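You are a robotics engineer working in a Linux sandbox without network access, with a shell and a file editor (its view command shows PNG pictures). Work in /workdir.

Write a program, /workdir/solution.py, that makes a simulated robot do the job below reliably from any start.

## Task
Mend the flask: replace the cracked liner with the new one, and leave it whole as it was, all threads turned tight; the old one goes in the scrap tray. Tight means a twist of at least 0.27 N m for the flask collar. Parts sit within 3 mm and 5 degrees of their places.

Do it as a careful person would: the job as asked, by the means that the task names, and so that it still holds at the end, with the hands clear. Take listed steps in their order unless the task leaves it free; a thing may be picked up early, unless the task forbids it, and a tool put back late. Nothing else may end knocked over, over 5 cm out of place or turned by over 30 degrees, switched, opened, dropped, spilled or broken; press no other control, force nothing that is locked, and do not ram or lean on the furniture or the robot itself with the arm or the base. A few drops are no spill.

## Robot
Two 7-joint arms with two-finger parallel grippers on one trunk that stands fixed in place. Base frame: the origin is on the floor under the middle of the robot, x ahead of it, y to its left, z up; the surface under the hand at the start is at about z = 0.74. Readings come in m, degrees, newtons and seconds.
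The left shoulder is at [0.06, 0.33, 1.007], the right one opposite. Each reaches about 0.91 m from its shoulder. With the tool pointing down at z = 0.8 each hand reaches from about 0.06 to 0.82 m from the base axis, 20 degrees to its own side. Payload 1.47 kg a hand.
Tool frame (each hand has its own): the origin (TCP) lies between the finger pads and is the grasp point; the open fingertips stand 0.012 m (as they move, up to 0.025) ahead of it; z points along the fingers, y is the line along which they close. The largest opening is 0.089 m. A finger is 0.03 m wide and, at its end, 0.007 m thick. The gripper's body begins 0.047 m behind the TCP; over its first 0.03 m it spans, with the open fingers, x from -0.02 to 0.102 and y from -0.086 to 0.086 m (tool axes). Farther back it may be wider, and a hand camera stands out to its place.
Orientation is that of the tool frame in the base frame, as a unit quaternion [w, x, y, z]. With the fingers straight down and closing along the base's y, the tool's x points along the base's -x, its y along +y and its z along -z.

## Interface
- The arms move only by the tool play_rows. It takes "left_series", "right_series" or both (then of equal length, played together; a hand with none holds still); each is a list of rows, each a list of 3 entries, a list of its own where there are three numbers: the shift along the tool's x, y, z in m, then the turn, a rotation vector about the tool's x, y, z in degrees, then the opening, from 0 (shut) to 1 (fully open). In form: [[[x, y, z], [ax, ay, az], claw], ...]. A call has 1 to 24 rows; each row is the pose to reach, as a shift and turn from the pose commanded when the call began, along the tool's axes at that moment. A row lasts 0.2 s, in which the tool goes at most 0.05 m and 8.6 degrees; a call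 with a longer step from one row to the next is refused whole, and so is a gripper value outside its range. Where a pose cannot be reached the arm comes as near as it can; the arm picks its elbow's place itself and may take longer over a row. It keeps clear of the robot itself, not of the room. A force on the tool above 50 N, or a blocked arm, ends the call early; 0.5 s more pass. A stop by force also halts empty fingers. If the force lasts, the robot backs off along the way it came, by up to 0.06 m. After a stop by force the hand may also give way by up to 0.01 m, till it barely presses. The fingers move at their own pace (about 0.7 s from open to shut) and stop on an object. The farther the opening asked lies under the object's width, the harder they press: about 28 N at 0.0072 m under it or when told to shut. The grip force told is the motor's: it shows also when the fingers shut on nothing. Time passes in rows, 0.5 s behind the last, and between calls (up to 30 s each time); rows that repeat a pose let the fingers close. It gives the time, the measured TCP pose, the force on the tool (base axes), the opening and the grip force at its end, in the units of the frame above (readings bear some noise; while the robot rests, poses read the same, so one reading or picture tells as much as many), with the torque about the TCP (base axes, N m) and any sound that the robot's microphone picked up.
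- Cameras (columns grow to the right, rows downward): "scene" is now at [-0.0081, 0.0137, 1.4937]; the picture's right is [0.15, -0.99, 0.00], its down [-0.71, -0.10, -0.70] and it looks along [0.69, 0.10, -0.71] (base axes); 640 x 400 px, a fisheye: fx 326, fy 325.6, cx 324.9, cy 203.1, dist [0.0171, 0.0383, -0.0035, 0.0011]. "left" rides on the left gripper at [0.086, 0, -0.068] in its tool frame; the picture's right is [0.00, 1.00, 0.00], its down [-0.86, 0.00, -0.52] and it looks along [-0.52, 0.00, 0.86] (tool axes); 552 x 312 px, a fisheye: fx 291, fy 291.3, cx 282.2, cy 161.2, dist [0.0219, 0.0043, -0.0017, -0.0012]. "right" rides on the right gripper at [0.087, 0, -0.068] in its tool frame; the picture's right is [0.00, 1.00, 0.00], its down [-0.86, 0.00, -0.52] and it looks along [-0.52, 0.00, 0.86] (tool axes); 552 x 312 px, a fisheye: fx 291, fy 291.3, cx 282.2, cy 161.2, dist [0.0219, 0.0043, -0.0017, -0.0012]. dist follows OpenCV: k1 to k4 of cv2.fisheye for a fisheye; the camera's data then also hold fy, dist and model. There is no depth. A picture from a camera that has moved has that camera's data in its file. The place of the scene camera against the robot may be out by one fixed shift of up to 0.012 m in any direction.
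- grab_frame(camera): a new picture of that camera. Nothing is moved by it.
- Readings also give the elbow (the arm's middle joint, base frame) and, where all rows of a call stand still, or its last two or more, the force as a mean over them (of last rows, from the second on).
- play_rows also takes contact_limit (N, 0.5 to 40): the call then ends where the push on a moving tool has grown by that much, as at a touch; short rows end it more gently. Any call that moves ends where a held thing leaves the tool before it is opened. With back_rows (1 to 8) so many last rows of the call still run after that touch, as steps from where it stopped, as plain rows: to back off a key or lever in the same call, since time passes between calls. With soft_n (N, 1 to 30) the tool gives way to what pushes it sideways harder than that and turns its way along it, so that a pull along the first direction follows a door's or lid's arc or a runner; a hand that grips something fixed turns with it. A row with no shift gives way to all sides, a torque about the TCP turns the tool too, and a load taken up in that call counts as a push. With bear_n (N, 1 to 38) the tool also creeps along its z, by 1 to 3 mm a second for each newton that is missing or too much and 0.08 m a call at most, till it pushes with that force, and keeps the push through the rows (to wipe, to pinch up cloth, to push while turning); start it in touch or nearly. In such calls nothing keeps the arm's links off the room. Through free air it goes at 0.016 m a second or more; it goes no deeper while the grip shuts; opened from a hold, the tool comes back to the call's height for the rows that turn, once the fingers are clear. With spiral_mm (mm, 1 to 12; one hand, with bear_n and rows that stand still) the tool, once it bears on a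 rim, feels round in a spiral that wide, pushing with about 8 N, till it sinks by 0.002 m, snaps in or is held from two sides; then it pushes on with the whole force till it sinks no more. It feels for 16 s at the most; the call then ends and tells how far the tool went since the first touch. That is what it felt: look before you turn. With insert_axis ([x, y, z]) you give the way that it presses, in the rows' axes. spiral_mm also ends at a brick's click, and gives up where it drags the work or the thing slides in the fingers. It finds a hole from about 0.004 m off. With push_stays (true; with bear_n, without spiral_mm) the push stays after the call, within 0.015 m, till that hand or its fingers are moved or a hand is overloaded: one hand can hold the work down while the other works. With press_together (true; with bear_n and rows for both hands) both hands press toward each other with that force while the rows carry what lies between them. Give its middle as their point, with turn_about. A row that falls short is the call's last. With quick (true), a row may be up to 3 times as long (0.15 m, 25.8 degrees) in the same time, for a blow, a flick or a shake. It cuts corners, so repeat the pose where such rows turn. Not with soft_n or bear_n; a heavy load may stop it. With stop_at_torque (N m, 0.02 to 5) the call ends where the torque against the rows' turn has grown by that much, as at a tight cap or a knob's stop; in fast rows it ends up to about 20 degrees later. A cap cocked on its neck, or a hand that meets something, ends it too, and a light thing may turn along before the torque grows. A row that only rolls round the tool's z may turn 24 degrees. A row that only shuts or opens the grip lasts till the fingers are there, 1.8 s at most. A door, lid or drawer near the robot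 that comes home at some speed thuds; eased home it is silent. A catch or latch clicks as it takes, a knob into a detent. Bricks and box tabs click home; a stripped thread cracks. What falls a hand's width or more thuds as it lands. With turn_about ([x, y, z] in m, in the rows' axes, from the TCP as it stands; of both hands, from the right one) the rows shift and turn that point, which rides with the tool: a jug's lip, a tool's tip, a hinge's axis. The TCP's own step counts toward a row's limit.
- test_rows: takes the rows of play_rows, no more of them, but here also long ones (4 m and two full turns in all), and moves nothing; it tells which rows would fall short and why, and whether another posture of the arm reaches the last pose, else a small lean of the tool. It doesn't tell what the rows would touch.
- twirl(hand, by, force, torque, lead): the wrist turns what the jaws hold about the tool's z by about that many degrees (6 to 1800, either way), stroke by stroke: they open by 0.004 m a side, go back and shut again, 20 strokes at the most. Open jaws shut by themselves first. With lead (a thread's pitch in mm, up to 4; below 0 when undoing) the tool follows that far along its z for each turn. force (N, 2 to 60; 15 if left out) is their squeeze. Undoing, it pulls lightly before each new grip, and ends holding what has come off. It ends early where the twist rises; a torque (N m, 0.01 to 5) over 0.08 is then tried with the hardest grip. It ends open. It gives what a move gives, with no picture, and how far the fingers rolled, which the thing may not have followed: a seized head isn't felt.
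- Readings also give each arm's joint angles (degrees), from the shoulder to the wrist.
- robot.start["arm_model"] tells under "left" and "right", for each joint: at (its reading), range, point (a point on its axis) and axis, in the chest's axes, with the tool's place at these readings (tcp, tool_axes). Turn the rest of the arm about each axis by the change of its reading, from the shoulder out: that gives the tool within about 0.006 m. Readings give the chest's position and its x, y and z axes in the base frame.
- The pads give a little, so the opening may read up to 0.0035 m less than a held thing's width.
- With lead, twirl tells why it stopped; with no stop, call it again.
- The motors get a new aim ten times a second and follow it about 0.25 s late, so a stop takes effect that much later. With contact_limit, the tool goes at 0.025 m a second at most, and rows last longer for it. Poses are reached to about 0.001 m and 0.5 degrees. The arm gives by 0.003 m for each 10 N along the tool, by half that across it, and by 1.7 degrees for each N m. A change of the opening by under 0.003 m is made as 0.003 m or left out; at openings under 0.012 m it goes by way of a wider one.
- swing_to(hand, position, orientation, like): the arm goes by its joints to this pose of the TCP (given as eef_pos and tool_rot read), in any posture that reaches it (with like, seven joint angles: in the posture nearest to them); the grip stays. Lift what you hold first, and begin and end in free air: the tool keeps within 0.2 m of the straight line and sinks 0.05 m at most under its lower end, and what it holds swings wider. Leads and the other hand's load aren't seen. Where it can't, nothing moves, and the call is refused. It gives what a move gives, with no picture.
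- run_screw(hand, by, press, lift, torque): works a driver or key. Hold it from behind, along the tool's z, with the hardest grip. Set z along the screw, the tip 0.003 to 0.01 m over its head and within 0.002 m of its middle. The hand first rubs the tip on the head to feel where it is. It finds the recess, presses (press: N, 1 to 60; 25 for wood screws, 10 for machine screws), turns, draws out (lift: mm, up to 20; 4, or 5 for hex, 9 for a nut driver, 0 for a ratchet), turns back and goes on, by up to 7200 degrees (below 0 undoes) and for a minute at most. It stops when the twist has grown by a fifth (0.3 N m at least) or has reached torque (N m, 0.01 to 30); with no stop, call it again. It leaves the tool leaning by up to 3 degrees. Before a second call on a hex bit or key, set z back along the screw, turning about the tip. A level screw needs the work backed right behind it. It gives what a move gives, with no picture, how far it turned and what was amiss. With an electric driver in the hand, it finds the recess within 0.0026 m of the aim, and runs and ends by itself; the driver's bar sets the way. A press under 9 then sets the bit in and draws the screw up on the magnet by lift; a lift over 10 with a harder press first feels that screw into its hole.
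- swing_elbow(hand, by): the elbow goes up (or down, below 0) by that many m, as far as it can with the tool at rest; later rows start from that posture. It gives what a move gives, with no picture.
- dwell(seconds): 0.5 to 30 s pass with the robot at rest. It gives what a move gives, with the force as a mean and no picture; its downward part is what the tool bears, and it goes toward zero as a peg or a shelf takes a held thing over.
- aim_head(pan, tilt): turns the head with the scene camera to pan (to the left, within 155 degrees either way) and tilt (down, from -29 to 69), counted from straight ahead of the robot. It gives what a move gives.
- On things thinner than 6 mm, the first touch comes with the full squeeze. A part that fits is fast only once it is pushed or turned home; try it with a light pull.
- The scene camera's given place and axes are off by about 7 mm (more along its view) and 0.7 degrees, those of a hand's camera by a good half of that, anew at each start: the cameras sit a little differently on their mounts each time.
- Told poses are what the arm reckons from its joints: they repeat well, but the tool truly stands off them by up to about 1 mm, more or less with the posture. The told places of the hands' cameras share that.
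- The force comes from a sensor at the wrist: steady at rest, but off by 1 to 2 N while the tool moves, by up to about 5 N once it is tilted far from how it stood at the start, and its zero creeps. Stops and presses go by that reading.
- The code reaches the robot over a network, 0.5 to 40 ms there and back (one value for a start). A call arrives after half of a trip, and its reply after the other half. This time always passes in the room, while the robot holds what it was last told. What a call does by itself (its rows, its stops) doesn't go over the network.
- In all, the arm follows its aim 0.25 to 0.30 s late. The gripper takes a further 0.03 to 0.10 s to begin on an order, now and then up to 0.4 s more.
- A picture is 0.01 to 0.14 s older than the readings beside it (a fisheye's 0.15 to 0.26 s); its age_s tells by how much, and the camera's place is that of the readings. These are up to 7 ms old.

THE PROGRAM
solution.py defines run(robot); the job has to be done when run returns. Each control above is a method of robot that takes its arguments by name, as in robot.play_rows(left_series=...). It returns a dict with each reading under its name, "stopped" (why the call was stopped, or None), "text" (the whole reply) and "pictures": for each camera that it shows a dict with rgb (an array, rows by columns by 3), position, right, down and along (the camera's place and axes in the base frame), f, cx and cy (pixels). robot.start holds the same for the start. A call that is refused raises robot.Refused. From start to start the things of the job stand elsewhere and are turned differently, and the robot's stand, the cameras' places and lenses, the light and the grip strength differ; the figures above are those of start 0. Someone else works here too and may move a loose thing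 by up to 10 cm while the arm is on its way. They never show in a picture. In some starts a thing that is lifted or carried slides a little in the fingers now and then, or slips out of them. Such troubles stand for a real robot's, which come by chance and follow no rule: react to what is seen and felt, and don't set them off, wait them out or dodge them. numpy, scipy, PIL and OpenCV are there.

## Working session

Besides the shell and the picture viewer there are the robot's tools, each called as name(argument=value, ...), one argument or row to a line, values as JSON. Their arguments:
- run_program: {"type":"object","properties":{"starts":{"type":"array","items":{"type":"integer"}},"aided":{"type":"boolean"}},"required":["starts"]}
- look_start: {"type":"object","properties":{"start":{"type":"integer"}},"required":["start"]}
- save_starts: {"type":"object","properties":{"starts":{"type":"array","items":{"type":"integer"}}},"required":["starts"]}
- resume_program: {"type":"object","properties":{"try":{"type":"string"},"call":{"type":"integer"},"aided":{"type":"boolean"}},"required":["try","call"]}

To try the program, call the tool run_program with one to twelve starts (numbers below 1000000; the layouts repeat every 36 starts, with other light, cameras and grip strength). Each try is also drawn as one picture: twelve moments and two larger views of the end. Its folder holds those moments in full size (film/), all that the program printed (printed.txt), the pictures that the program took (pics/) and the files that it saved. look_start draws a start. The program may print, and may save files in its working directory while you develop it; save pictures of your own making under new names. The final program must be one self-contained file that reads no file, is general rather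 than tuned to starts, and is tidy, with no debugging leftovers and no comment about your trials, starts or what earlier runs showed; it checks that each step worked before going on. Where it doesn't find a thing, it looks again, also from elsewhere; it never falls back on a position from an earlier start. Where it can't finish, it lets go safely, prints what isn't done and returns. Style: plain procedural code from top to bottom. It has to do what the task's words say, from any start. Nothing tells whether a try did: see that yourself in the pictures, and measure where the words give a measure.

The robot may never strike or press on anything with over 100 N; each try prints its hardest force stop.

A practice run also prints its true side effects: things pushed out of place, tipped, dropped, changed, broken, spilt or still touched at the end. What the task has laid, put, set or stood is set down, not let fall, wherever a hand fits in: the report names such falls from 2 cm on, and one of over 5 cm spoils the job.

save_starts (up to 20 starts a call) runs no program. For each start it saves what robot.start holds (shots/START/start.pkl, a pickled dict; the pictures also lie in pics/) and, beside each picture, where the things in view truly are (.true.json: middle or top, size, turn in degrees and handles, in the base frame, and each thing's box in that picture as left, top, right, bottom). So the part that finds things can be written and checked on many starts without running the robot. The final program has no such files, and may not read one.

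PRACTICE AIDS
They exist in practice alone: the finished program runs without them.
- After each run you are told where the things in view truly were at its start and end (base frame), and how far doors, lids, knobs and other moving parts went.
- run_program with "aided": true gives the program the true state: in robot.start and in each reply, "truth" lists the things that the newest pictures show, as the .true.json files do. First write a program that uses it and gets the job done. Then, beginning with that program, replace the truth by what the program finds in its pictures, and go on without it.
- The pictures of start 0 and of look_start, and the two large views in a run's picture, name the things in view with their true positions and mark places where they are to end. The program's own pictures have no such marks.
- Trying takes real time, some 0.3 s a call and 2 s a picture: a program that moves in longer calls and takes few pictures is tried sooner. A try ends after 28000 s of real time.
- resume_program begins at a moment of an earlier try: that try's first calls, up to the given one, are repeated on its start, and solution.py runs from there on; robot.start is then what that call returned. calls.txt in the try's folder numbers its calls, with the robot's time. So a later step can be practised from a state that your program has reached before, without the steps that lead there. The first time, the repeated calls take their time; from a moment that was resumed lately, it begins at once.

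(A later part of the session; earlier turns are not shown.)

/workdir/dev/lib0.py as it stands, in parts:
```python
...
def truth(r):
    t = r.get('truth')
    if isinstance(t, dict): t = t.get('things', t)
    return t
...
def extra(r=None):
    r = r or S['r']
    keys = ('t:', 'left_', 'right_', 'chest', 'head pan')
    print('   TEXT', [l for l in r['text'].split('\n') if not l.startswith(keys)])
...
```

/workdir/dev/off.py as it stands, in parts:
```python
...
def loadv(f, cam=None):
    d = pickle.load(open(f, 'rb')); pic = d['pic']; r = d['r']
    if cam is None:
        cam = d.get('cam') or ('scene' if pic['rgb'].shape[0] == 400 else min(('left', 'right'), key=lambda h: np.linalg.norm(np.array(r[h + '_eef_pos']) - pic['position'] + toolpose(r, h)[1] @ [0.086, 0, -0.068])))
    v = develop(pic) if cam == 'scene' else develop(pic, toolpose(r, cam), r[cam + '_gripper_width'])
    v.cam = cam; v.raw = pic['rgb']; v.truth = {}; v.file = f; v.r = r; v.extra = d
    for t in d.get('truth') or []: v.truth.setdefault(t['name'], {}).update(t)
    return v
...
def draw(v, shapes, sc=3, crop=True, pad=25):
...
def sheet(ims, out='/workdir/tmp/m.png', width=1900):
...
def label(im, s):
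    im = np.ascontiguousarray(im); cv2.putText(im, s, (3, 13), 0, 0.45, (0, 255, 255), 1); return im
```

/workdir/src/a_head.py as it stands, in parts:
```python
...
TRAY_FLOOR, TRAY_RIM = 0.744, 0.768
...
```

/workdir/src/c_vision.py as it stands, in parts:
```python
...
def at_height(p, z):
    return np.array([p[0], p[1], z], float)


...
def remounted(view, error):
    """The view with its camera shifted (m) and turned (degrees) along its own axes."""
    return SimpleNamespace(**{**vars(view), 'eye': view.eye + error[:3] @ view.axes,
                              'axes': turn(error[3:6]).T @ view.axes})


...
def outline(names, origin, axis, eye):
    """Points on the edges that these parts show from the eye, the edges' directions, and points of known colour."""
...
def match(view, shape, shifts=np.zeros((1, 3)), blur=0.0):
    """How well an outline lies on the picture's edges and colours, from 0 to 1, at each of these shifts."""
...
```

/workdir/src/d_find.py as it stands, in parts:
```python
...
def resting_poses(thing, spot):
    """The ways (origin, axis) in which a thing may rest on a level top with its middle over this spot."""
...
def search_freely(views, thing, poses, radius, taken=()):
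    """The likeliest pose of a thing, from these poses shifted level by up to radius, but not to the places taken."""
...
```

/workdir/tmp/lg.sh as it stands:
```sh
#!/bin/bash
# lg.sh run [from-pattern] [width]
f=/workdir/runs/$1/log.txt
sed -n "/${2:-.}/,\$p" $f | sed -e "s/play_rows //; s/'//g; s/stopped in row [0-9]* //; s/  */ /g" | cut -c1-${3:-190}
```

run_program(
  starts=[62,63,64,65,66,67,68,69,70,71,87,72],
  aided=true,
)

```text
start 62: the program ran to its end; ended at 900 s after 501 calls; force stops 0; side effects: none; picture: runs/050_start62/film.png
truly, at the start (base frame, m): flask shell middle [0.525, 0.165, 0.808], turned -66.0 degrees; new liner middle [0.575, 0.344, 0.838], turned -24.0 degrees; flask cup middle [0.534, 0.145, 0.939], turned -66.0 degrees; flask collar middle [0.534, 0.145, 0.898], turned -66.0 degrees; scrap tray top [0.536, -0.061, 0.744], turned -112.0 degrees
truly, at the end (base frame, m): flask shell middle [0.527, 0.161, 0.808], turned -65.0 degrees; flask cup middle [0.536, 0.141, 0.939], turned -65.0 degrees; flask collar middle [0.536, 0.142, 0.898], turned -6.0 degrees; cracked liner middle [0.553, -0.05, 0.833], turned -65.0 degrees; scrap tray top [0.536, -0.061, 0.744], turned -112.0 degrees
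The flask is mended and the old liner is in the scrap tray.

start 63: the program ran to its end; ended at 895 s after 503 calls; force stops 0; side effects: none; picture: runs/050_start63/film.png
truly, at the start (base frame, m): flask shell middle [0.607, 0.226, 0.808], turned -84.0 degrees; new liner middle [0.659, 0.442, 0.838], turned -72.0 degrees; flask cup middle [0.61, 0.204, 0.939], turned -84.0 degrees; flask collar middle [0.61, 0.204, 0.898], turned -84.0 degrees; scrap tray top [0.61, 0.026, 0.744], turned -75.0 degrees; soap bar middle [0.39, -0.16, 0.751], turned -97.0 degrees; brass frog middle [0.53, -0.28, 0.776], turned -93.0 degrees
truly, at the end (base frame, m): flask shell middle [0.608, 0.219, 0.808], turned -84.0 degrees; flask cup middle [0.611, 0.198, 0.939], turned -84.0 degrees; flask collar middle [0.611, 0.198, 0.898], turned -69.0 degrees; cracked liner middle [0.601, 0.033, 0.833], turned -70.0 degrees; scrap tray top [0.61, 0.026, 0.744], turned -75.0 degrees
The flask is mended and the old liner is in the scrap tray.

start 64: the program ran to its end; ended at 859 s after 481 calls; force stops 0; side effects: none; picture: runs/050_start64/film.png
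truly, at the start (base frame, m): flask shell middle [0.558, 0.045, 0.808], turned -108.0 degrees; new liner middle [0.668, 0.34, 0.838], turned 118.0 degrees; flask cup middle [0.552, 0.024, 0.939], turned -108.0 degrees; flask collar middle [0.552, 0.024, 0.898], turned -108.0 degrees; scrap tray top [0.62, -0.146, 0.744], turned -72.0 degrees
truly, at the end (base frame, m): flask shell middle [0.559, 0.043, 0.808], turned -107.0 degrees; flask cup middle [0.553, 0.022, 0.939], turned -108.0 degrees; flask collar middle [0.553, 0.022, 0.898], turned -49.0 degrees; cracked liner middle [0.581, -0.163, 0.833], turned -105.0 degrees; scrap tray top [0.62, -0.146, 0.744], turned -72.0 degrees
The flask is mended and the old liner is in the scrap tray.

start 65: the program ran to its end; ended at 1063 s after 620 calls; force stops 0; side effects: none; picture: runs/050_start65/film.png
truly, at the start (base frame, m): flask shell middle [0.677, 0.165, 0.808], turned -66.0 degrees; new liner middle [0.53, 0.309, 0.838], turned 16.0 degrees; flask cup middle [0.686, 0.145, 0.939], turned -66.0 degrees; flask collar middle [0.686, 0.145, 0.898], turned -66.0 degrees; scrap tray top [0.628, -0.181, 0.744], turned -93.0 degrees; soap bar middle [0.39, -0.31, 0.751], turned -97.0 degrees
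truly, at the end (base frame, m): flask shell middle [0.682, 0.161, 0.808], turned -66.0 degrees; flask cup middle [0.691, 0.141, 0.939], turned -65.0 degrees; flask collar middle [0.691, 0.141, 0.898], turned -11.0 degrees; cracked liner middle [0.573, -0.172, 0.833], turned -69.0 degrees; scrap tray top [0.628, -0.181, 0.744], turned -93.0 degrees
The flask is mended and the old liner is in the scrap tray.

start 66: the program ran to its end; ended at 863 s after 474 calls; force stops 0; side effects: none; picture: runs/050_start66/film.png
truly, at the start (base frame, m): flask shell middle [0.652, 0.121, 0.808], turned -42.0 degrees; new liner middle [0.662, 0.357, 0.838], turned 4.0 degrees; flask cup middle [0.668, 0.106, 0.939], turned -42.0 degrees; flask collar middle [0.668, 0.106, 0.898], turned -42.0 degrees; scrap tray top [0.679, -0.144, 0.744], turned -91.0 degrees; soap bar middle [0.49, -0.26, 0.751], turned -97.0 degrees
truly, at the end (base frame, m): flask shell middle [0.655, 0.12, 0.808], turned -42.0 degrees; flask cup middle [0.672, 0.105, 0.939], turned -74.0 degrees; flask collar middle [0.671, 0.106, 0.898], turned 10.0 degrees; cracked liner middle [0.606, -0.136, 0.833], turned -50.0 degrees; scrap tray top [0.679, -0.144, 0.744], turned -91.0 degrees
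The flask is mended and the old liner is in the scrap tray.

start 67: the program ran to its end; ended at 842 s after 469 calls; force stops 0; side effects: none; picture: runs/050_start67/film.png
truly, at the start (base frame, m): flask shell middle [0.672, 0.172, 0.808], turned -41.0 degrees; new liner middle [0.743, 0.391, 0.838], turned -97.0 degrees; flask cup middle [0.688, 0.158, 0.939], turned -41.0 degrees; flask collar middle [0.688, 0.158, 0.898], turned -41.0 degrees; scrap tray top [0.705, -0.069, 0.744], turned -86.0 degrees; soap bar middle [0.49, -0.21, 0.751], turned -97.0 degrees
truly, at the end (base frame, m): flask shell middle [0.674, 0.169, 0.808], turned -41.0 degrees; flask cup middle [0.69, 0.154, 0.939], turned -51.0 degrees; flask collar middle [0.69, 0.155, 0.898], turned 15.0 degrees; cracked liner middle [0.655, -0.078, 0.833], turned -43.0 degrees; scrap tray top [0.705, -0.069, 0.744], turned -86.0 degrees
The flask is mended and the old liner is in the scrap tray.

start 68: the program ran to its end; ended at 870 s after 490 calls; force stops 0; side effects: none; picture: runs/050_start68/film.png
truly, at the start (base frame, m): flask shell middle [0.647, 0.175, 0.808], turned -118.0 degrees; new liner middle [0.601, 0.408, 0.838], turned -158.0 degrees; flask cup middle [0.637, 0.156, 0.939], turned -118.0 degrees; flask collar middle [0.637, 0.156, 0.898], turned -118.0 degrees; scrap tray top [0.571, -0.102, 0.744], turned -96.0 degrees
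truly, at the end (base frame, m): flask shell middle [0.648, 0.173, 0.808], turned -115.0 degrees; flask cup middle [0.639, 0.153, 0.939], turned -132.0 degrees; flask collar middle [0.639, 0.153, 0.898], turned -69.0 degrees; cracked liner middle [0.578, -0.093, 0.833], turned -111.0 degrees; scrap tray top [0.571, -0.102, 0.744], turned -96.0 degrees
The flask is mended and the old liner is in the scrap tray.

start 69: the program ran to its end; ended at 892 s after 500 calls; force stops 0; side effects: none; picture: runs/050_start69/film.png
truly, at the start (base frame, m): flask shell middle [0.662, 0.106, 0.808], turned -105.0 degrees; new liner middle [0.562, 0.372, 0.838], turned -172.0 degrees; flask cup middle [0.656, 0.085, 0.939], turned -105.0 degrees; flask collar middle [0.656, 0.085, 0.898], turned -105.0 degrees; scrap tray top [0.607, -0.098, 0.744], turned -102.0 degrees; soap bar middle [0.39, -0.26, 0.751], turned -97.0 degrees; scrap tray middle [0.607, -0.098, 0.755], turned -102.0 degrees; brass frog middle [0.53, -0.38, 0.776], turned -93.0 degrees
truly, at the end (base frame, m): flask shell middle [0.663, 0.103, 0.808], turned -105.0 degrees; flask cup middle [0.658, 0.081, 0.939], turned -104.0 degrees; flask collar middle [0.658, 0.082, 0.898], turned -45.0 degrees; cracked liner middle [0.625, -0.088, 0.833], turned -95.0 degrees; scrap tray top [0.607, -0.098, 0.744], turned -102.0 degrees
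The flask is mended and the old liner is in the scrap tray.

start 70: the program ran to its end; ended at 962 s after 556 calls; force stops 0; side effects: none; picture: runs/050_start70/film.png
truly, at the start (base frame, m): flask shell middle [0.692, 0.23, 0.808], turned -92.0 degrees; new liner middle [0.7, 0.454, 0.838], turned -72.0 degrees; flask cup middle [0.691, 0.208, 0.939], turned -92.0 degrees; flask collar middle [0.691, 0.208, 0.898], turned -92.0 degrees; scrap tray top [0.674, -0.005, 0.744], turned -102.0 degrees; soap bar middle [0.44, -0.16, 0.751], turned -97.0 degrees; brass frog middle [0.58, -0.28, 0.776], turned -93.0 degrees
truly, at the end (base frame, m): flask shell middle [0.693, 0.224, 0.808], turned -90.0 degrees; flask cup middle [0.694, 0.202, 0.939], turned -93.0 degrees; flask collar middle [0.694, 0.203, 0.898], turned -43.0 degrees; cracked liner middle [0.662, -0.004, 0.833], turned -81.0 degrees; scrap tray top [0.674, -0.005, 0.744], turned -102.0 degrees
The flask is mended and the old liner is in the scrap tray.

start 71: the program ran to its end; ended at 870 s after 484 calls; force stops 0; side effects: none; picture: runs/050_start71/film.png
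truly, at the start (base frame, m): flask shell middle [0.576, 0.123, 0.808], turned -81.0 degrees; new liner middle [0.55, 0.276, 0.838], turned 121.0 degrees; flask cup middle [0.579, 0.101, 0.939], turned -81.0 degrees; flask collar middle [0.579, 0.101, 0.898], turned -81.0 degrees; scrap tray top [0.564, -0.163, 0.744], turned -77.0 degrees; scrap tray middle [0.564, -0.163, 0.755], turned -77.0 degrees; soap bar middle [0.39, -0.31, 0.751], turned -97.0 degrees
truly, at the end (base frame, m): flask shell middle [0.578, 0.12, 0.808], turned -83.0 degrees; flask cup middle [0.581, 0.099, 0.939], turned -82.0 degrees; flask collar middle [0.581, 0.099, 0.898], turned -28.0 degrees; cracked liner middle [0.584, -0.155, 0.833], turned -82.0 degrees; scrap tray top [0.564, -0.163, 0.744], turned -77.0 degrees
The flask is mended and the old liner is in the scrap tray.

start 87: the program ran to its end; ended at 726 s after 377 calls; force stops 0; side effects: none; picture: runs/050_start87/film.png
truly, at the start (base frame, m): flask shell middle [0.5, 0.05, 0.808], turned -123.0 degrees; new liner middle [0.887, 0.343, 0.772], turned 97.0 degrees; flask cup middle [0.488, 0.032, 0.939], turned -123.0 degrees; flask collar middle [0.488, 0.032, 0.898], turned -123.0 degrees; scrap tray top [0.573, -0.223, 0.744], turned -64.0 degrees
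truly, at the end (base frame, m): flask shell middle [0.539, 0.092, 0.772], turned -121.0 degrees; new liner middle [0.493, 0.453, 0.773], turned 106.0 degrees; flask cup middle [0.651, -0.001, 0.772], turned -104.0 degrees; flask collar middle [0.607, 0.029, 0.781], turned -121.0 degrees; scrap tray top [0.573, -0.223, 0.744], turned -64.0 degrees; brass frog middle [0.53, -0.48, 0.776], turned -93.0 degrees
Stopped: the new liner was not found. Not done: look at the new liner, take off the cup, take off the stopper, take off the collar, take off the seal, take off the old liner, fit the new liner, fit the seal, fit the collar, fit the stopper, fit the cup, put the flask back, scrap the old liner.

start 72: the program ran to its end; ended at 867 s after 485 calls; force stops 0; side effects: none; picture: runs/050_start72/film.png
truly, at the start (base frame, m): flask shell middle [0.606, 0.081, 0.808], turned -101.0 degrees; new liner middle [0.713, 0.392, 0.838], turned 49.0 degrees; flask cup middle [0.602, 0.06, 0.939], turned -101.0 degrees; flask collar middle [0.602, 0.06, 0.898], turned -101.0 degrees; scrap tray top [0.67, -0.165, 0.744], turned -97.0 degrees
truly, at the end (base frame, m): flask shell middle [0.607, 0.079, 0.808], turned -101.0 degrees; flask cup middle [0.604, 0.057, 0.939], turned -91.0 degrees; flask collar middle [0.603, 0.058, 0.898], turned -43.0 degrees; cracked liner middle [0.6, -0.134, 0.833], turned -99.0 degrees; scrap tray top [0.67, -0.165, 0.744], turned -97.0 degrees
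The flask is mended and the old liner is in the scrap tray.
```

```bash
cd /workdir && python3 tmp/stat.py 050 700; grep -h twirl runs/050_start6[23]/log.txt | cut -c1-420; tmp/lg.sh 050_start87 . 150 | head -70
```

```text
62 t900: on collar NOT x1 | on collar in x8
63 t895: on collar NOT x1 | on collar in x8 | on cup NOT x1 | on cup in x2
64 t859: see_stan v38 collar s0.58 e[-0.5, -1.4] | on collar NOT x1
65 t1063: on seal: #282 !! recover seal the seal could not be gripped | on seal: #305    recovered seal [0.357  0.5101 0.5817] | on collar NOT x1 | on collar NOT x25 | v56 cup moved[0.1, -0.6, 4.6] t0.0  | on cup NOT x1 | on cup in x2
66 t863: see_stan v23 collar s0.59 e[-0.1, -0.7] | v35 seal moved[-0.2, -0.5, -0.0] t0.0 ERR[0.6, 0.9, -2.8] t0 | look_at_ v36 liner s0.65 e[-2.6, -1.8] | on collar NOT x1 | on collar in x2
67 t842: 
68 t870: v31 new liner moved[-11.2, -0.6, 13.1] t0.0 ERR[0.2, 1.3, -3.9] t1 | on collar NOT x1 | on collar in x2 | on cup NOT x1
69 t892: on collar NOT x1 | on collar in x3
70 t962: look_at_ v24 liner s0.74 e[2.3, 0.6] | on collar NOT x1 | on collar NOT x25 | on cup NOT x1
71 t870: on collar NOT x1
72 t867: survey v5 cup s0.77 e[-25.6, 17.5] | survey v5 cup s0.77 e[-25.6, 17.5] | on cup NOT x1 | on cup in x2 | put_flas v49 cup s0.77 e[-26.2, 18.1]
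87 t720: survey v5 cup s0.05 e[36.0, 11.2] | survey v5 liner s0.38 e[-204.8, -87.8] | see_stan v16 liner s0.61 e[-194.0, -89.2] | see_stan v17 liner s0.68 e[-166.7, -86.6] | see_stan v18 liner s0.59 e[-180.2, -89.4] | see_stan v19 liner s0.61 e[-160.7, -85.9] | see_stan v20 liner s0.58 e[-180.4, -89.3] | see_stan v21 liner s0.60 e[-160.9, -84.8] | check_spare: #93 !! recover new liner the new liner does not stand where it s | check_spare: #131    swing False left [ 20.   9. -23. 102.   7.  29. 109.] | check_spare: #132    swing False left [ 20.   9. -23. 102.   7.  29. 109.] | let_go: #370 == let_go | let_go: #377    swing_to swing, fold_away, withdraw_right heard: thud L 0.2201, 0.6801, 1.1491 w 0.0
  204 #133    twirl ['unscrew', 'take', 'take_standing'] ['fingers rolled: -801.0', 'strokes: 6'] L [0.4111, 0.1273, 0.9496] w 0.0713 R [0.4107, 0.1259, 0.8202]
  267 #134    twirl ['unscrew', 'take', 'take_standing'] ['fingers rolled: -360.0', 'strokes: 3', 'stopped: it has come off its thread and is still held'] L [0.4114, 0.1271, 0.9583] w 0.048 R [0.4108, 0.1259, 0.8202]
  608 #355    twirl ['screw_tight', 'insert', 'put_on'] ['fingers rolled: 950.0', 'strokes: 6'] L [0.4124, 0.1242, 0.9451] w 0.0728 R [0.4109, 0.1227, 0.8194]
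  671 #356    twirl ['screw_tight', 'insert', 'put_on'] ['fingers rolled: 138.0', 'strokes: 3', 'stopped: the twist at the wrist rose to the torque asked for'] L [0.4118, 0.1243, 0.9444] w 0.0728 R [0.4104, 0.1228, 0.8194]
  200 #132    twirl ['unscrew', 'take', 'take_standing'] ['fingers rolled: -831.0', 'strokes: 6'] L [0.388, 0.1026, 0.9504] w 0.0716 R [0.3862, 0.1008, 0.8203]
  262 #133    twirl ['unscrew', 'take', 'take_standing'] ['fingers rolled: -360.0', 'strokes: 3', 'stopped: it has come off its thread and is still held'] L [0.3881, 0.1024, 0.9591] w 0.0477 R [0.3858, 0.1004, 0.8203]
  593 #351    twirl ['screw_tight', 'insert', 'put_on'] ['fingers rolled: 960.0', 'strokes: 6'] L [0.387, 0.1011, 0.9458] w 0.0724 R [0.3854, 0.0982, 0.8202]
  657 #352    twirl ['screw_tight', 'insert', 'put_on'] ['fingers rolled: 108.0', 'strokes: 3', 'stopped: the twist at the wrist rose to the torque asked for'] L [0.3872, 0.1007, 0.9455] w 0.0716 R [0.3855, 0.0983, 0.8202]
 0 #0 == survey
 20 #17 search v5 cup 1 0.45 [0.4966 0.0333 0.74 ] score 0.87 err [8.6 1.3 0. ] tilt 0 survey
 20 #17 search v5 cup 1 0.03 [0.4966 0.0333 0.74 ] score 0.87 err [8.6 1.3 0. ] tilt 0 survey
 20 #17 search v5 cup 1 0.03 [0.524 0.0432 0.74 ] score 0.05 err [36. 11.2 0. ] tilt 0 survey
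 20 #17 search v5 cup 1 0.03 [0.4835 0.0278 0.74 ] score 0.85 err [-4.5 -4.2 0. ] tilt 0 survey
 20 #17 handle 57 true 57.0
 20 #17 search v5 liner 4 0.28 [0.6822 0.2552 0.741 ] score 0.38 err [-204.8 -87.8 65.7] tilt 90 survey
 20 #17 tray [ 0.584 -0.224 0.768] 27 score 0.64
 34 #19 == set_up_flask
 44 #23 search v6 cup 1 0.1 [0.4893 0.035 0.74 ] score 0.84 err [1.3 3. 0. ] tilt 0 spot_flask
 49 #26 search v7 cup 1 0.1 [0.4863 0.0336 0.74 ] score 0.81 err [-1.7 1.6 0. ] tilt 0 spot_flask
 54 #29 search v8 cup 1 0.1 [0.489 0.0353 0.74 ] score 0.80 err [1. 3.3 0. ] tilt 0 spot_flask
 54 #29 mount [ 0.4 -0.7 -0.2] [-0.69 0.38 -0.13] [0.4883 0.0319 0.74 ] score 0.83 err [ 0.3 -0.1 -0. ] tilt 0
 60 #33 search v9 cup 1 0.1 [0.4889 0.0325 0.74 ] score 0.81 err [ 0.9 0.5 -0. ] tilt 0 spot_flask
 65 #34 == carry_flask [0.412 0.112 0.74 ] 231.46688204140008
 71 #37 shell 0.0796 220 [-27. 53. 57. 141. 166. 66. 140.]
 74 #40 touch [carry_flask, set_up_flask] [0.4087, 0.1073, 0.82]
 80 #44 shell 0.0796 231 [-15. 60. 54. 139. 156. 73. 138.]
 80 #44 == calibrate_left
 87 #48 search v10 cup 1 0.02 [0.4144 0.1088 0.74 ] score 0.59 err [ 2.4 -3.2 0. ] tilt 0 calibrate_left
 92 #52 search v11 cup 1 0.02 [0.4111 0.1076 0.74 ] score 0.61 err [-0.9 -4.4 0. ] tilt 0 calibrate_left
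 97 #56 search v12 cup 1 0.02 [0.411 0.1131 0.74 ] score 0.63 err [-1. 1.1 0. ] tilt 0 calibrate_left
 102 #60 search v13 cup 1 0.02 [0.4145 0.1132 0.74 ] score 0.59 err [2.5 1.2 0. ] tilt 0 calibrate_left
 105 #63 search v14 cup 1 0.02 [0.4153 0.1138 0.74 ] score 0.70 err [3.3 1.8 0. ] tilt 0 calibrate_left
 113 #68 search v15 cup 1 0.02 [0.4105 0.1074 0.74 ] score 0.70 err [-1.5 -4.6 0. ] tilt 0 calibrate_left
 113 #68 mount [-0.7 -2.2 7.7] [ 0.73 -0.22 0.12] [0.4126 0.1113 0.74 ] score 0.69 err [ 0.6 -0.7 0. ] tilt 0
 113 #68 == check_spare
 118 #73 search v16 liner 1 0.13 [0.693 0.2538 0.741 ] score 0.61 err [-194. -89.2 65.7] tilt 90 see_standing
 122 #77 search v17 liner 1 0.01 [0.7203 0.2564 0.741 ] score 0.68 err [-166.7 -86.6 65.7] tilt 90 see_standing
 126 #81 search v18 liner 1 0.13 [0.7068 0.2536 0.741 ] score 0.59 err [-180.2 -89.4 65.7] tilt 90 see_standing
 130 #85 search v19 liner 1 0.01 [0.7263 0.2571 0.741 ] score 0.61 err [-160.7 -85.9 65.7] tilt 90 see_standing
 133 #89 search v20 liner 1 0.13 [0.7066 0.2537 0.741 ] score 0.58 err [-180.4 -89.3 65.7] tilt 90 see_standing
 138 #93 search v21 liner 1 0.01 [0.7261 0.2582 0.741 ] score 0.60 err [-160.9 -84.8 65.7] tilt 90 see_standing
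 138 #93 !! recover new liner the new liner does not stand where it should
 145 #100 free v22 new liner 1 [0.7103 0.2657 0.8226] elev 86 brg -141 score 0.75 w 105 true [0.887, 0.343, 0.772] 90
 173 #115 free v25 new liner 3 [0.7111 0.3168 0.7728] elev -2 brg 79 score 0.30 w -25 true [0.887, 0.343, 0.772] 90
 173 #115 free v25 new liner 1 [0.9 0.3479 0.7525] elev -13 brg 15 score 0.40 w 22 true [0.887, 0.343, 0.772] 90
 206 #130 free v28 new liner 3 [0.8931 0.3434 0.7666] elev -2 brg 6 score 0.56 w 100 true [0.887, 0.343, 0.772] 90
 206 #130 grip (array([0.891, 0.343, 0.775]), brg 6 lean 30 need 122, np.float64(0.065))
 209 #131 swing False left [ 20. 9. -23. 102. 7. 29. 109.]
 210 #132 swing False left [ 20. 9. -23. 102. 7. 29. 109.]
 222 #138 took new liner 0.0647 [ 0. 78. -2. 35. -3. 37. 9.] [0.6, 0.2, -0.3]
 234 #149 touch [set_down, set_right] [0.4987, 0.4554, 0.7813]
 239 #150 set_down [0.4988 0.4554 0.7815] [ -6. 16. -12. 155. -9. -22. 8.]
 245 #156 free v29 new liner 1 [0.445 0.673 0.7953] elev -3 brg 178 score 0.49 w 41 true [0.493, 0.453, 0.773] 90
 272 #170 free v32 new liner 3 [0.4132 0.6879 0.7645] elev 0 brg -0 score 0.26 w -88 true [0.493, 0.453, 0.773] 90
 272 #170 free v32 new liner 1 [0.4978 0.4524 0.7338] elev -4 brg 17 score 0.46 w 35 true [0.493, 0.453, 0.773] 90
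 305 #185 free v35 new liner 3 [0.4942 0.4543 0.7666] elev -1 brg 18 score 0.41 w 47 true [0.493, 0.453, 0.773] 90
 315 #189 free v36 new liner 1 [0.2576 0.671 0.7798] elev 9 brg -177 score 0.41 w 24 true [0.493, 0.453, 0.773] 90
 341 #203 free v39 new liner 3 [0.2496 0.6192 0.7786] elev 10 brg -178 score 0.23 w -73 true [0.493, 0.453, 0.773] 90
 341 #203 free v39 new liner 1 [0.6534 0.443 0.7717] elev 15 brg 10 score 0.39 w 20 true [0.493, 0.453, 0.773] 90
 373 #218 free v42 new liner 3 [0.6488 0.4417 0.766 ] elev 11 brg 179 score 0.21 w -73 true [0.493, 0.453, 0.773] 90
 382 #222 free v43 new liner 1 [0.4285 0.4308 0.7129] elev -3 brg -164 score 0.67 w 78 true [0.493, 0.453, 0.773] 90
 410 #236 free v46 new liner 3 [0.4574 0.4419 0.7692] elev -1 brg -165 score 0.39 w 46 true [0.493, 0.453, 0.773] 90
 410 #236 free v46 new liner 1 [0.4957 0.673 0.7733] elev 5 brg -2 score 0.41 w 25 true [0.493, 0.453, 0.773] 90
 443 #251 free v49 new liner 3 [0.5398 0.6864 0.7701] elev -3 brg 179 score 0.25 w -61 true [0.493, 0.453, 0.773] 90
 452 #255 free v50 new liner 1 [0.6972 0.2597 0.8228] elev 84 brg 131 score 0.70 w 95 true [0.493, 0.453, 0.773] 90
 480 #269 free v53 new liner 3 [0.7107 0.3159 0.7722] elev -2 brg 79 score 0.31 w -27 true [0.493, 0.453, 0.773] 90
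 480 #269 free v53 new liner 1 [0.8868 0.182 0.7883] elev 14 brg -1 score 0.44 w 31 true [0.493, 0.453, 0.773] 90
 514 #285 free v56 new liner 3 [0.9004 0.1812 0.7578] elev 8 brg -1 score 0.27 w -81 true [0.493, 0.453, 0.773] 90
 520 #288 free v57 new liner 1 [0.7332 0.2853 0.8433] elev 83 brg 71 score 0.58 w 66 true [0.493, 0.453, 0.773] 90
 548 #302 free v60 new liner 3 [0.7126 0.3303 0.7782] elev 1 brg 81 score 0.31 w -14 true [0.493, 0.453, 0.773] 90
 548 #302 free v60 new liner 1 [0.5712 0.3599 0.7696] elev 24 brg -172 score 0.45 w 33 true [0.493, 0.453, 0.773] 90
 581 #317 free v63 new liner 3 [0.5301 0.3557 0.7833] elev -6 brg 95 score 0.28 w -71 true [0.493, 0.453, 0.773] 90
 589 #321 free v64 new liner 1 [0.6177 0.2248 0.8643] elev 84 brg -23 score 0.45 w 39 true [0.493, 0.453, 0.773] 90
 617 #335 free v67 new liner 3 [0.6748 0.2426 0.7771] elev -18 brg 39 score 0.28 w -49 true [0.493, 0.453, 0.773] 90
 617 #335 free v67 new liner 1 [0.5314 0.2787 0.77 ] elev -4 brg -84 score 0.30 w 0 true [0.493, 0.453, 0.773] 90
 634 #339 free v68 new liner 1 [0.8358 0.0377 0.8205] elev 87 brg -32 score 0.47 w 41 true [0.493, 0.453, 0.773] 90
 662 #353 free v71 new liner 3 [0.8296 0.0147 0.7622] elev -1 brg -96 score 0.28 w -54 true [0.493, 0.453, 0.773] 90
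 662 #353 free v71 new liner 1 [ 0.8428 -0.0664 0.8157] elev 79 brg 3 score 0.50 w 52 true [0.493, 0.453, 0.773] 90
```

View /workdir/runs/050_start87/film.png

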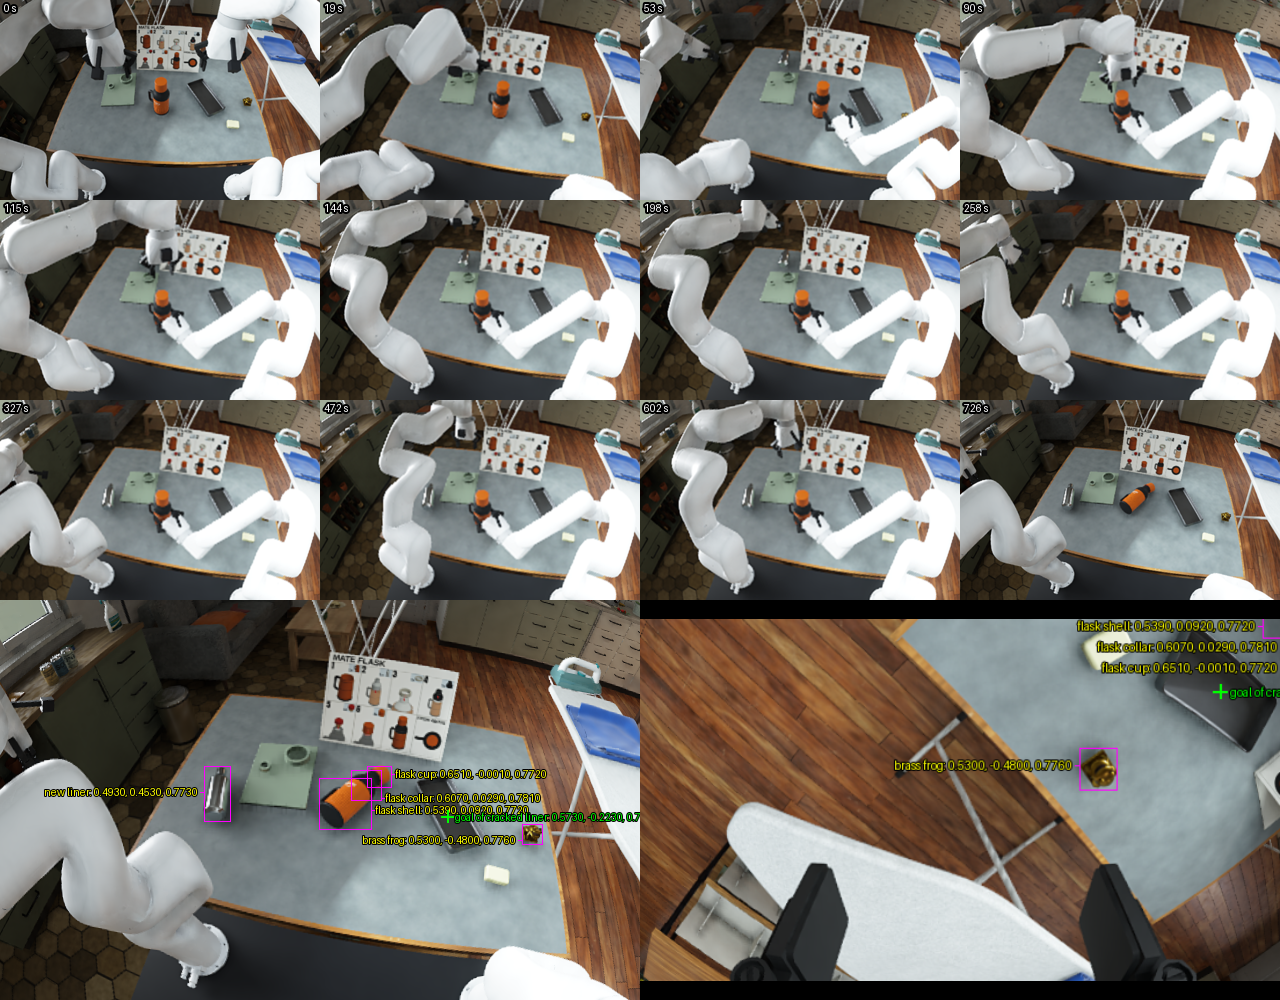

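```bash
cd /workdir && cat > tmp/q.py <<'E'
exec(open('dev/off.py').read())
ims=[]
for ns,t in (((33,34,35),'new liner'),((26,27,28),'new liner'),((44,45,46),'new liner')):
    vs=[loadv('runs/050_start87/v%03d.pkl'%k) for k in ns]
    vs=[remounted(v,v.extra['state']['mount']['left']) for v in vs]
    c=np.array(vs[0].truth['new liner']['centre'])
    f=search_freely(vs,t,resting_poses(t,at_height(c,TRAY_FLOOR)),0.02)
    print(f.middle,f.axis,f.score,c)
    for v in vs:
        s=outline(['liner'],f.origin,f.axis,v.eye); ims.append(label(draw(v,[s],2),'%.2f'%match(v,s)[0]))
sheet(ims)
E
python3 tmp/q.py; tail -12 runs/050_start87/log.txt | cut -c1-250; tail -12 runs/050_start87/calls.txt | cut -c1-330
```

```text
[0.4948 0.4553 0.7698] [ 0.9495  0.3137 -0.0005] 0.42000993166606426 [0.493 0.453 0.773]
[0.8861 0.35   0.7756] [ 0.9982 -0.0174 -0.0581] 0.32201391352485337 [0.887 0.343 0.772]
[0.4985 0.455  0.7635] [ 0.9544  0.2948 -0.0465] 0.497805583379207 [0.493 0.453 0.773]
  548 #302    free v60 new liner 1 [0.5712 0.3599 0.7696] elev 24 brg -172 score 0.45 w 33 true [0.493, 0.453, 0.773] 90
  581 #317    free v63 new liner 3 [0.5301 0.3557 0.7833] elev -6 brg 95 score 0.28 w -71 true [0.493, 0.453, 0.773] 90
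  589 #321    free v64 new liner 1 [0.6177 0.2248 0.8643] elev 84 brg -23 score 0.45 w 39 true [0.493, 0.453, 0.773] 90
  617 #335    free v67 new liner 3 [0.6748 0.2426 0.7771] elev -18 brg 39 score 0.28 w -49 true [0.493, 0.453, 0.773] 90
  617 #335    free v67 new liner 1 [0.5314 0.2787 0.77  ] elev -4 brg -84 score 0.30 w 0 true [0.493, 0.453, 0.773] 90
  634 #339    free v68 new liner 1 [0.8358 0.0377 0.8205] elev 87 brg -32 score 0.47 w 41 true [0.493, 0.453, 0.773] 90
  662 #353    free v71 new liner 3 [0.8296 0.0147 0.7622] elev -1 brg -96 score 0.28 w -54 true [0.493, 0.453, 0.773] 90
  662 #353    free v71 new liner 1 [ 0.8428 -0.0664  0.8157] elev 79 brg 3 score 0.50 w 52 true [0.493, 0.453, 0.773] 90
  694 #367    free v74 new liner 3 [ 0.8288 -0.0605  0.7547] elev -2 brg 87 score 0.27 w -23 true [0.493, 0.453, 0.773] 90
  698 #370    free v75 new liner 1 [ 0.5089 -0.265   0.7831] elev -0 brg -145 score 0.30 w 0 true [0.493, 0.453, 0.773] 90
  698 #370 == let_go
  720 #377    swing_to ['swing', 'fold_away', 'withdraw_right'] ['heard: thud'] L [0.2201, 0.6801, 1.1491] w 0.0889 R [0.2997, -0.5507, 1.1506]
366 693.8 s dwell
367 693.8 s grab_frame
368 697.0 s swing_to
369 698.1 s dwell
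370 698.1 s grab_frame
371 712.2 s swing_to
372 713.0 s play_rows
373 713.9 s play_rows
374 716.1 s play_rows
375 717.6 s play_rows
376 719.8 s play_rows
377 726.3 s swing_to
```

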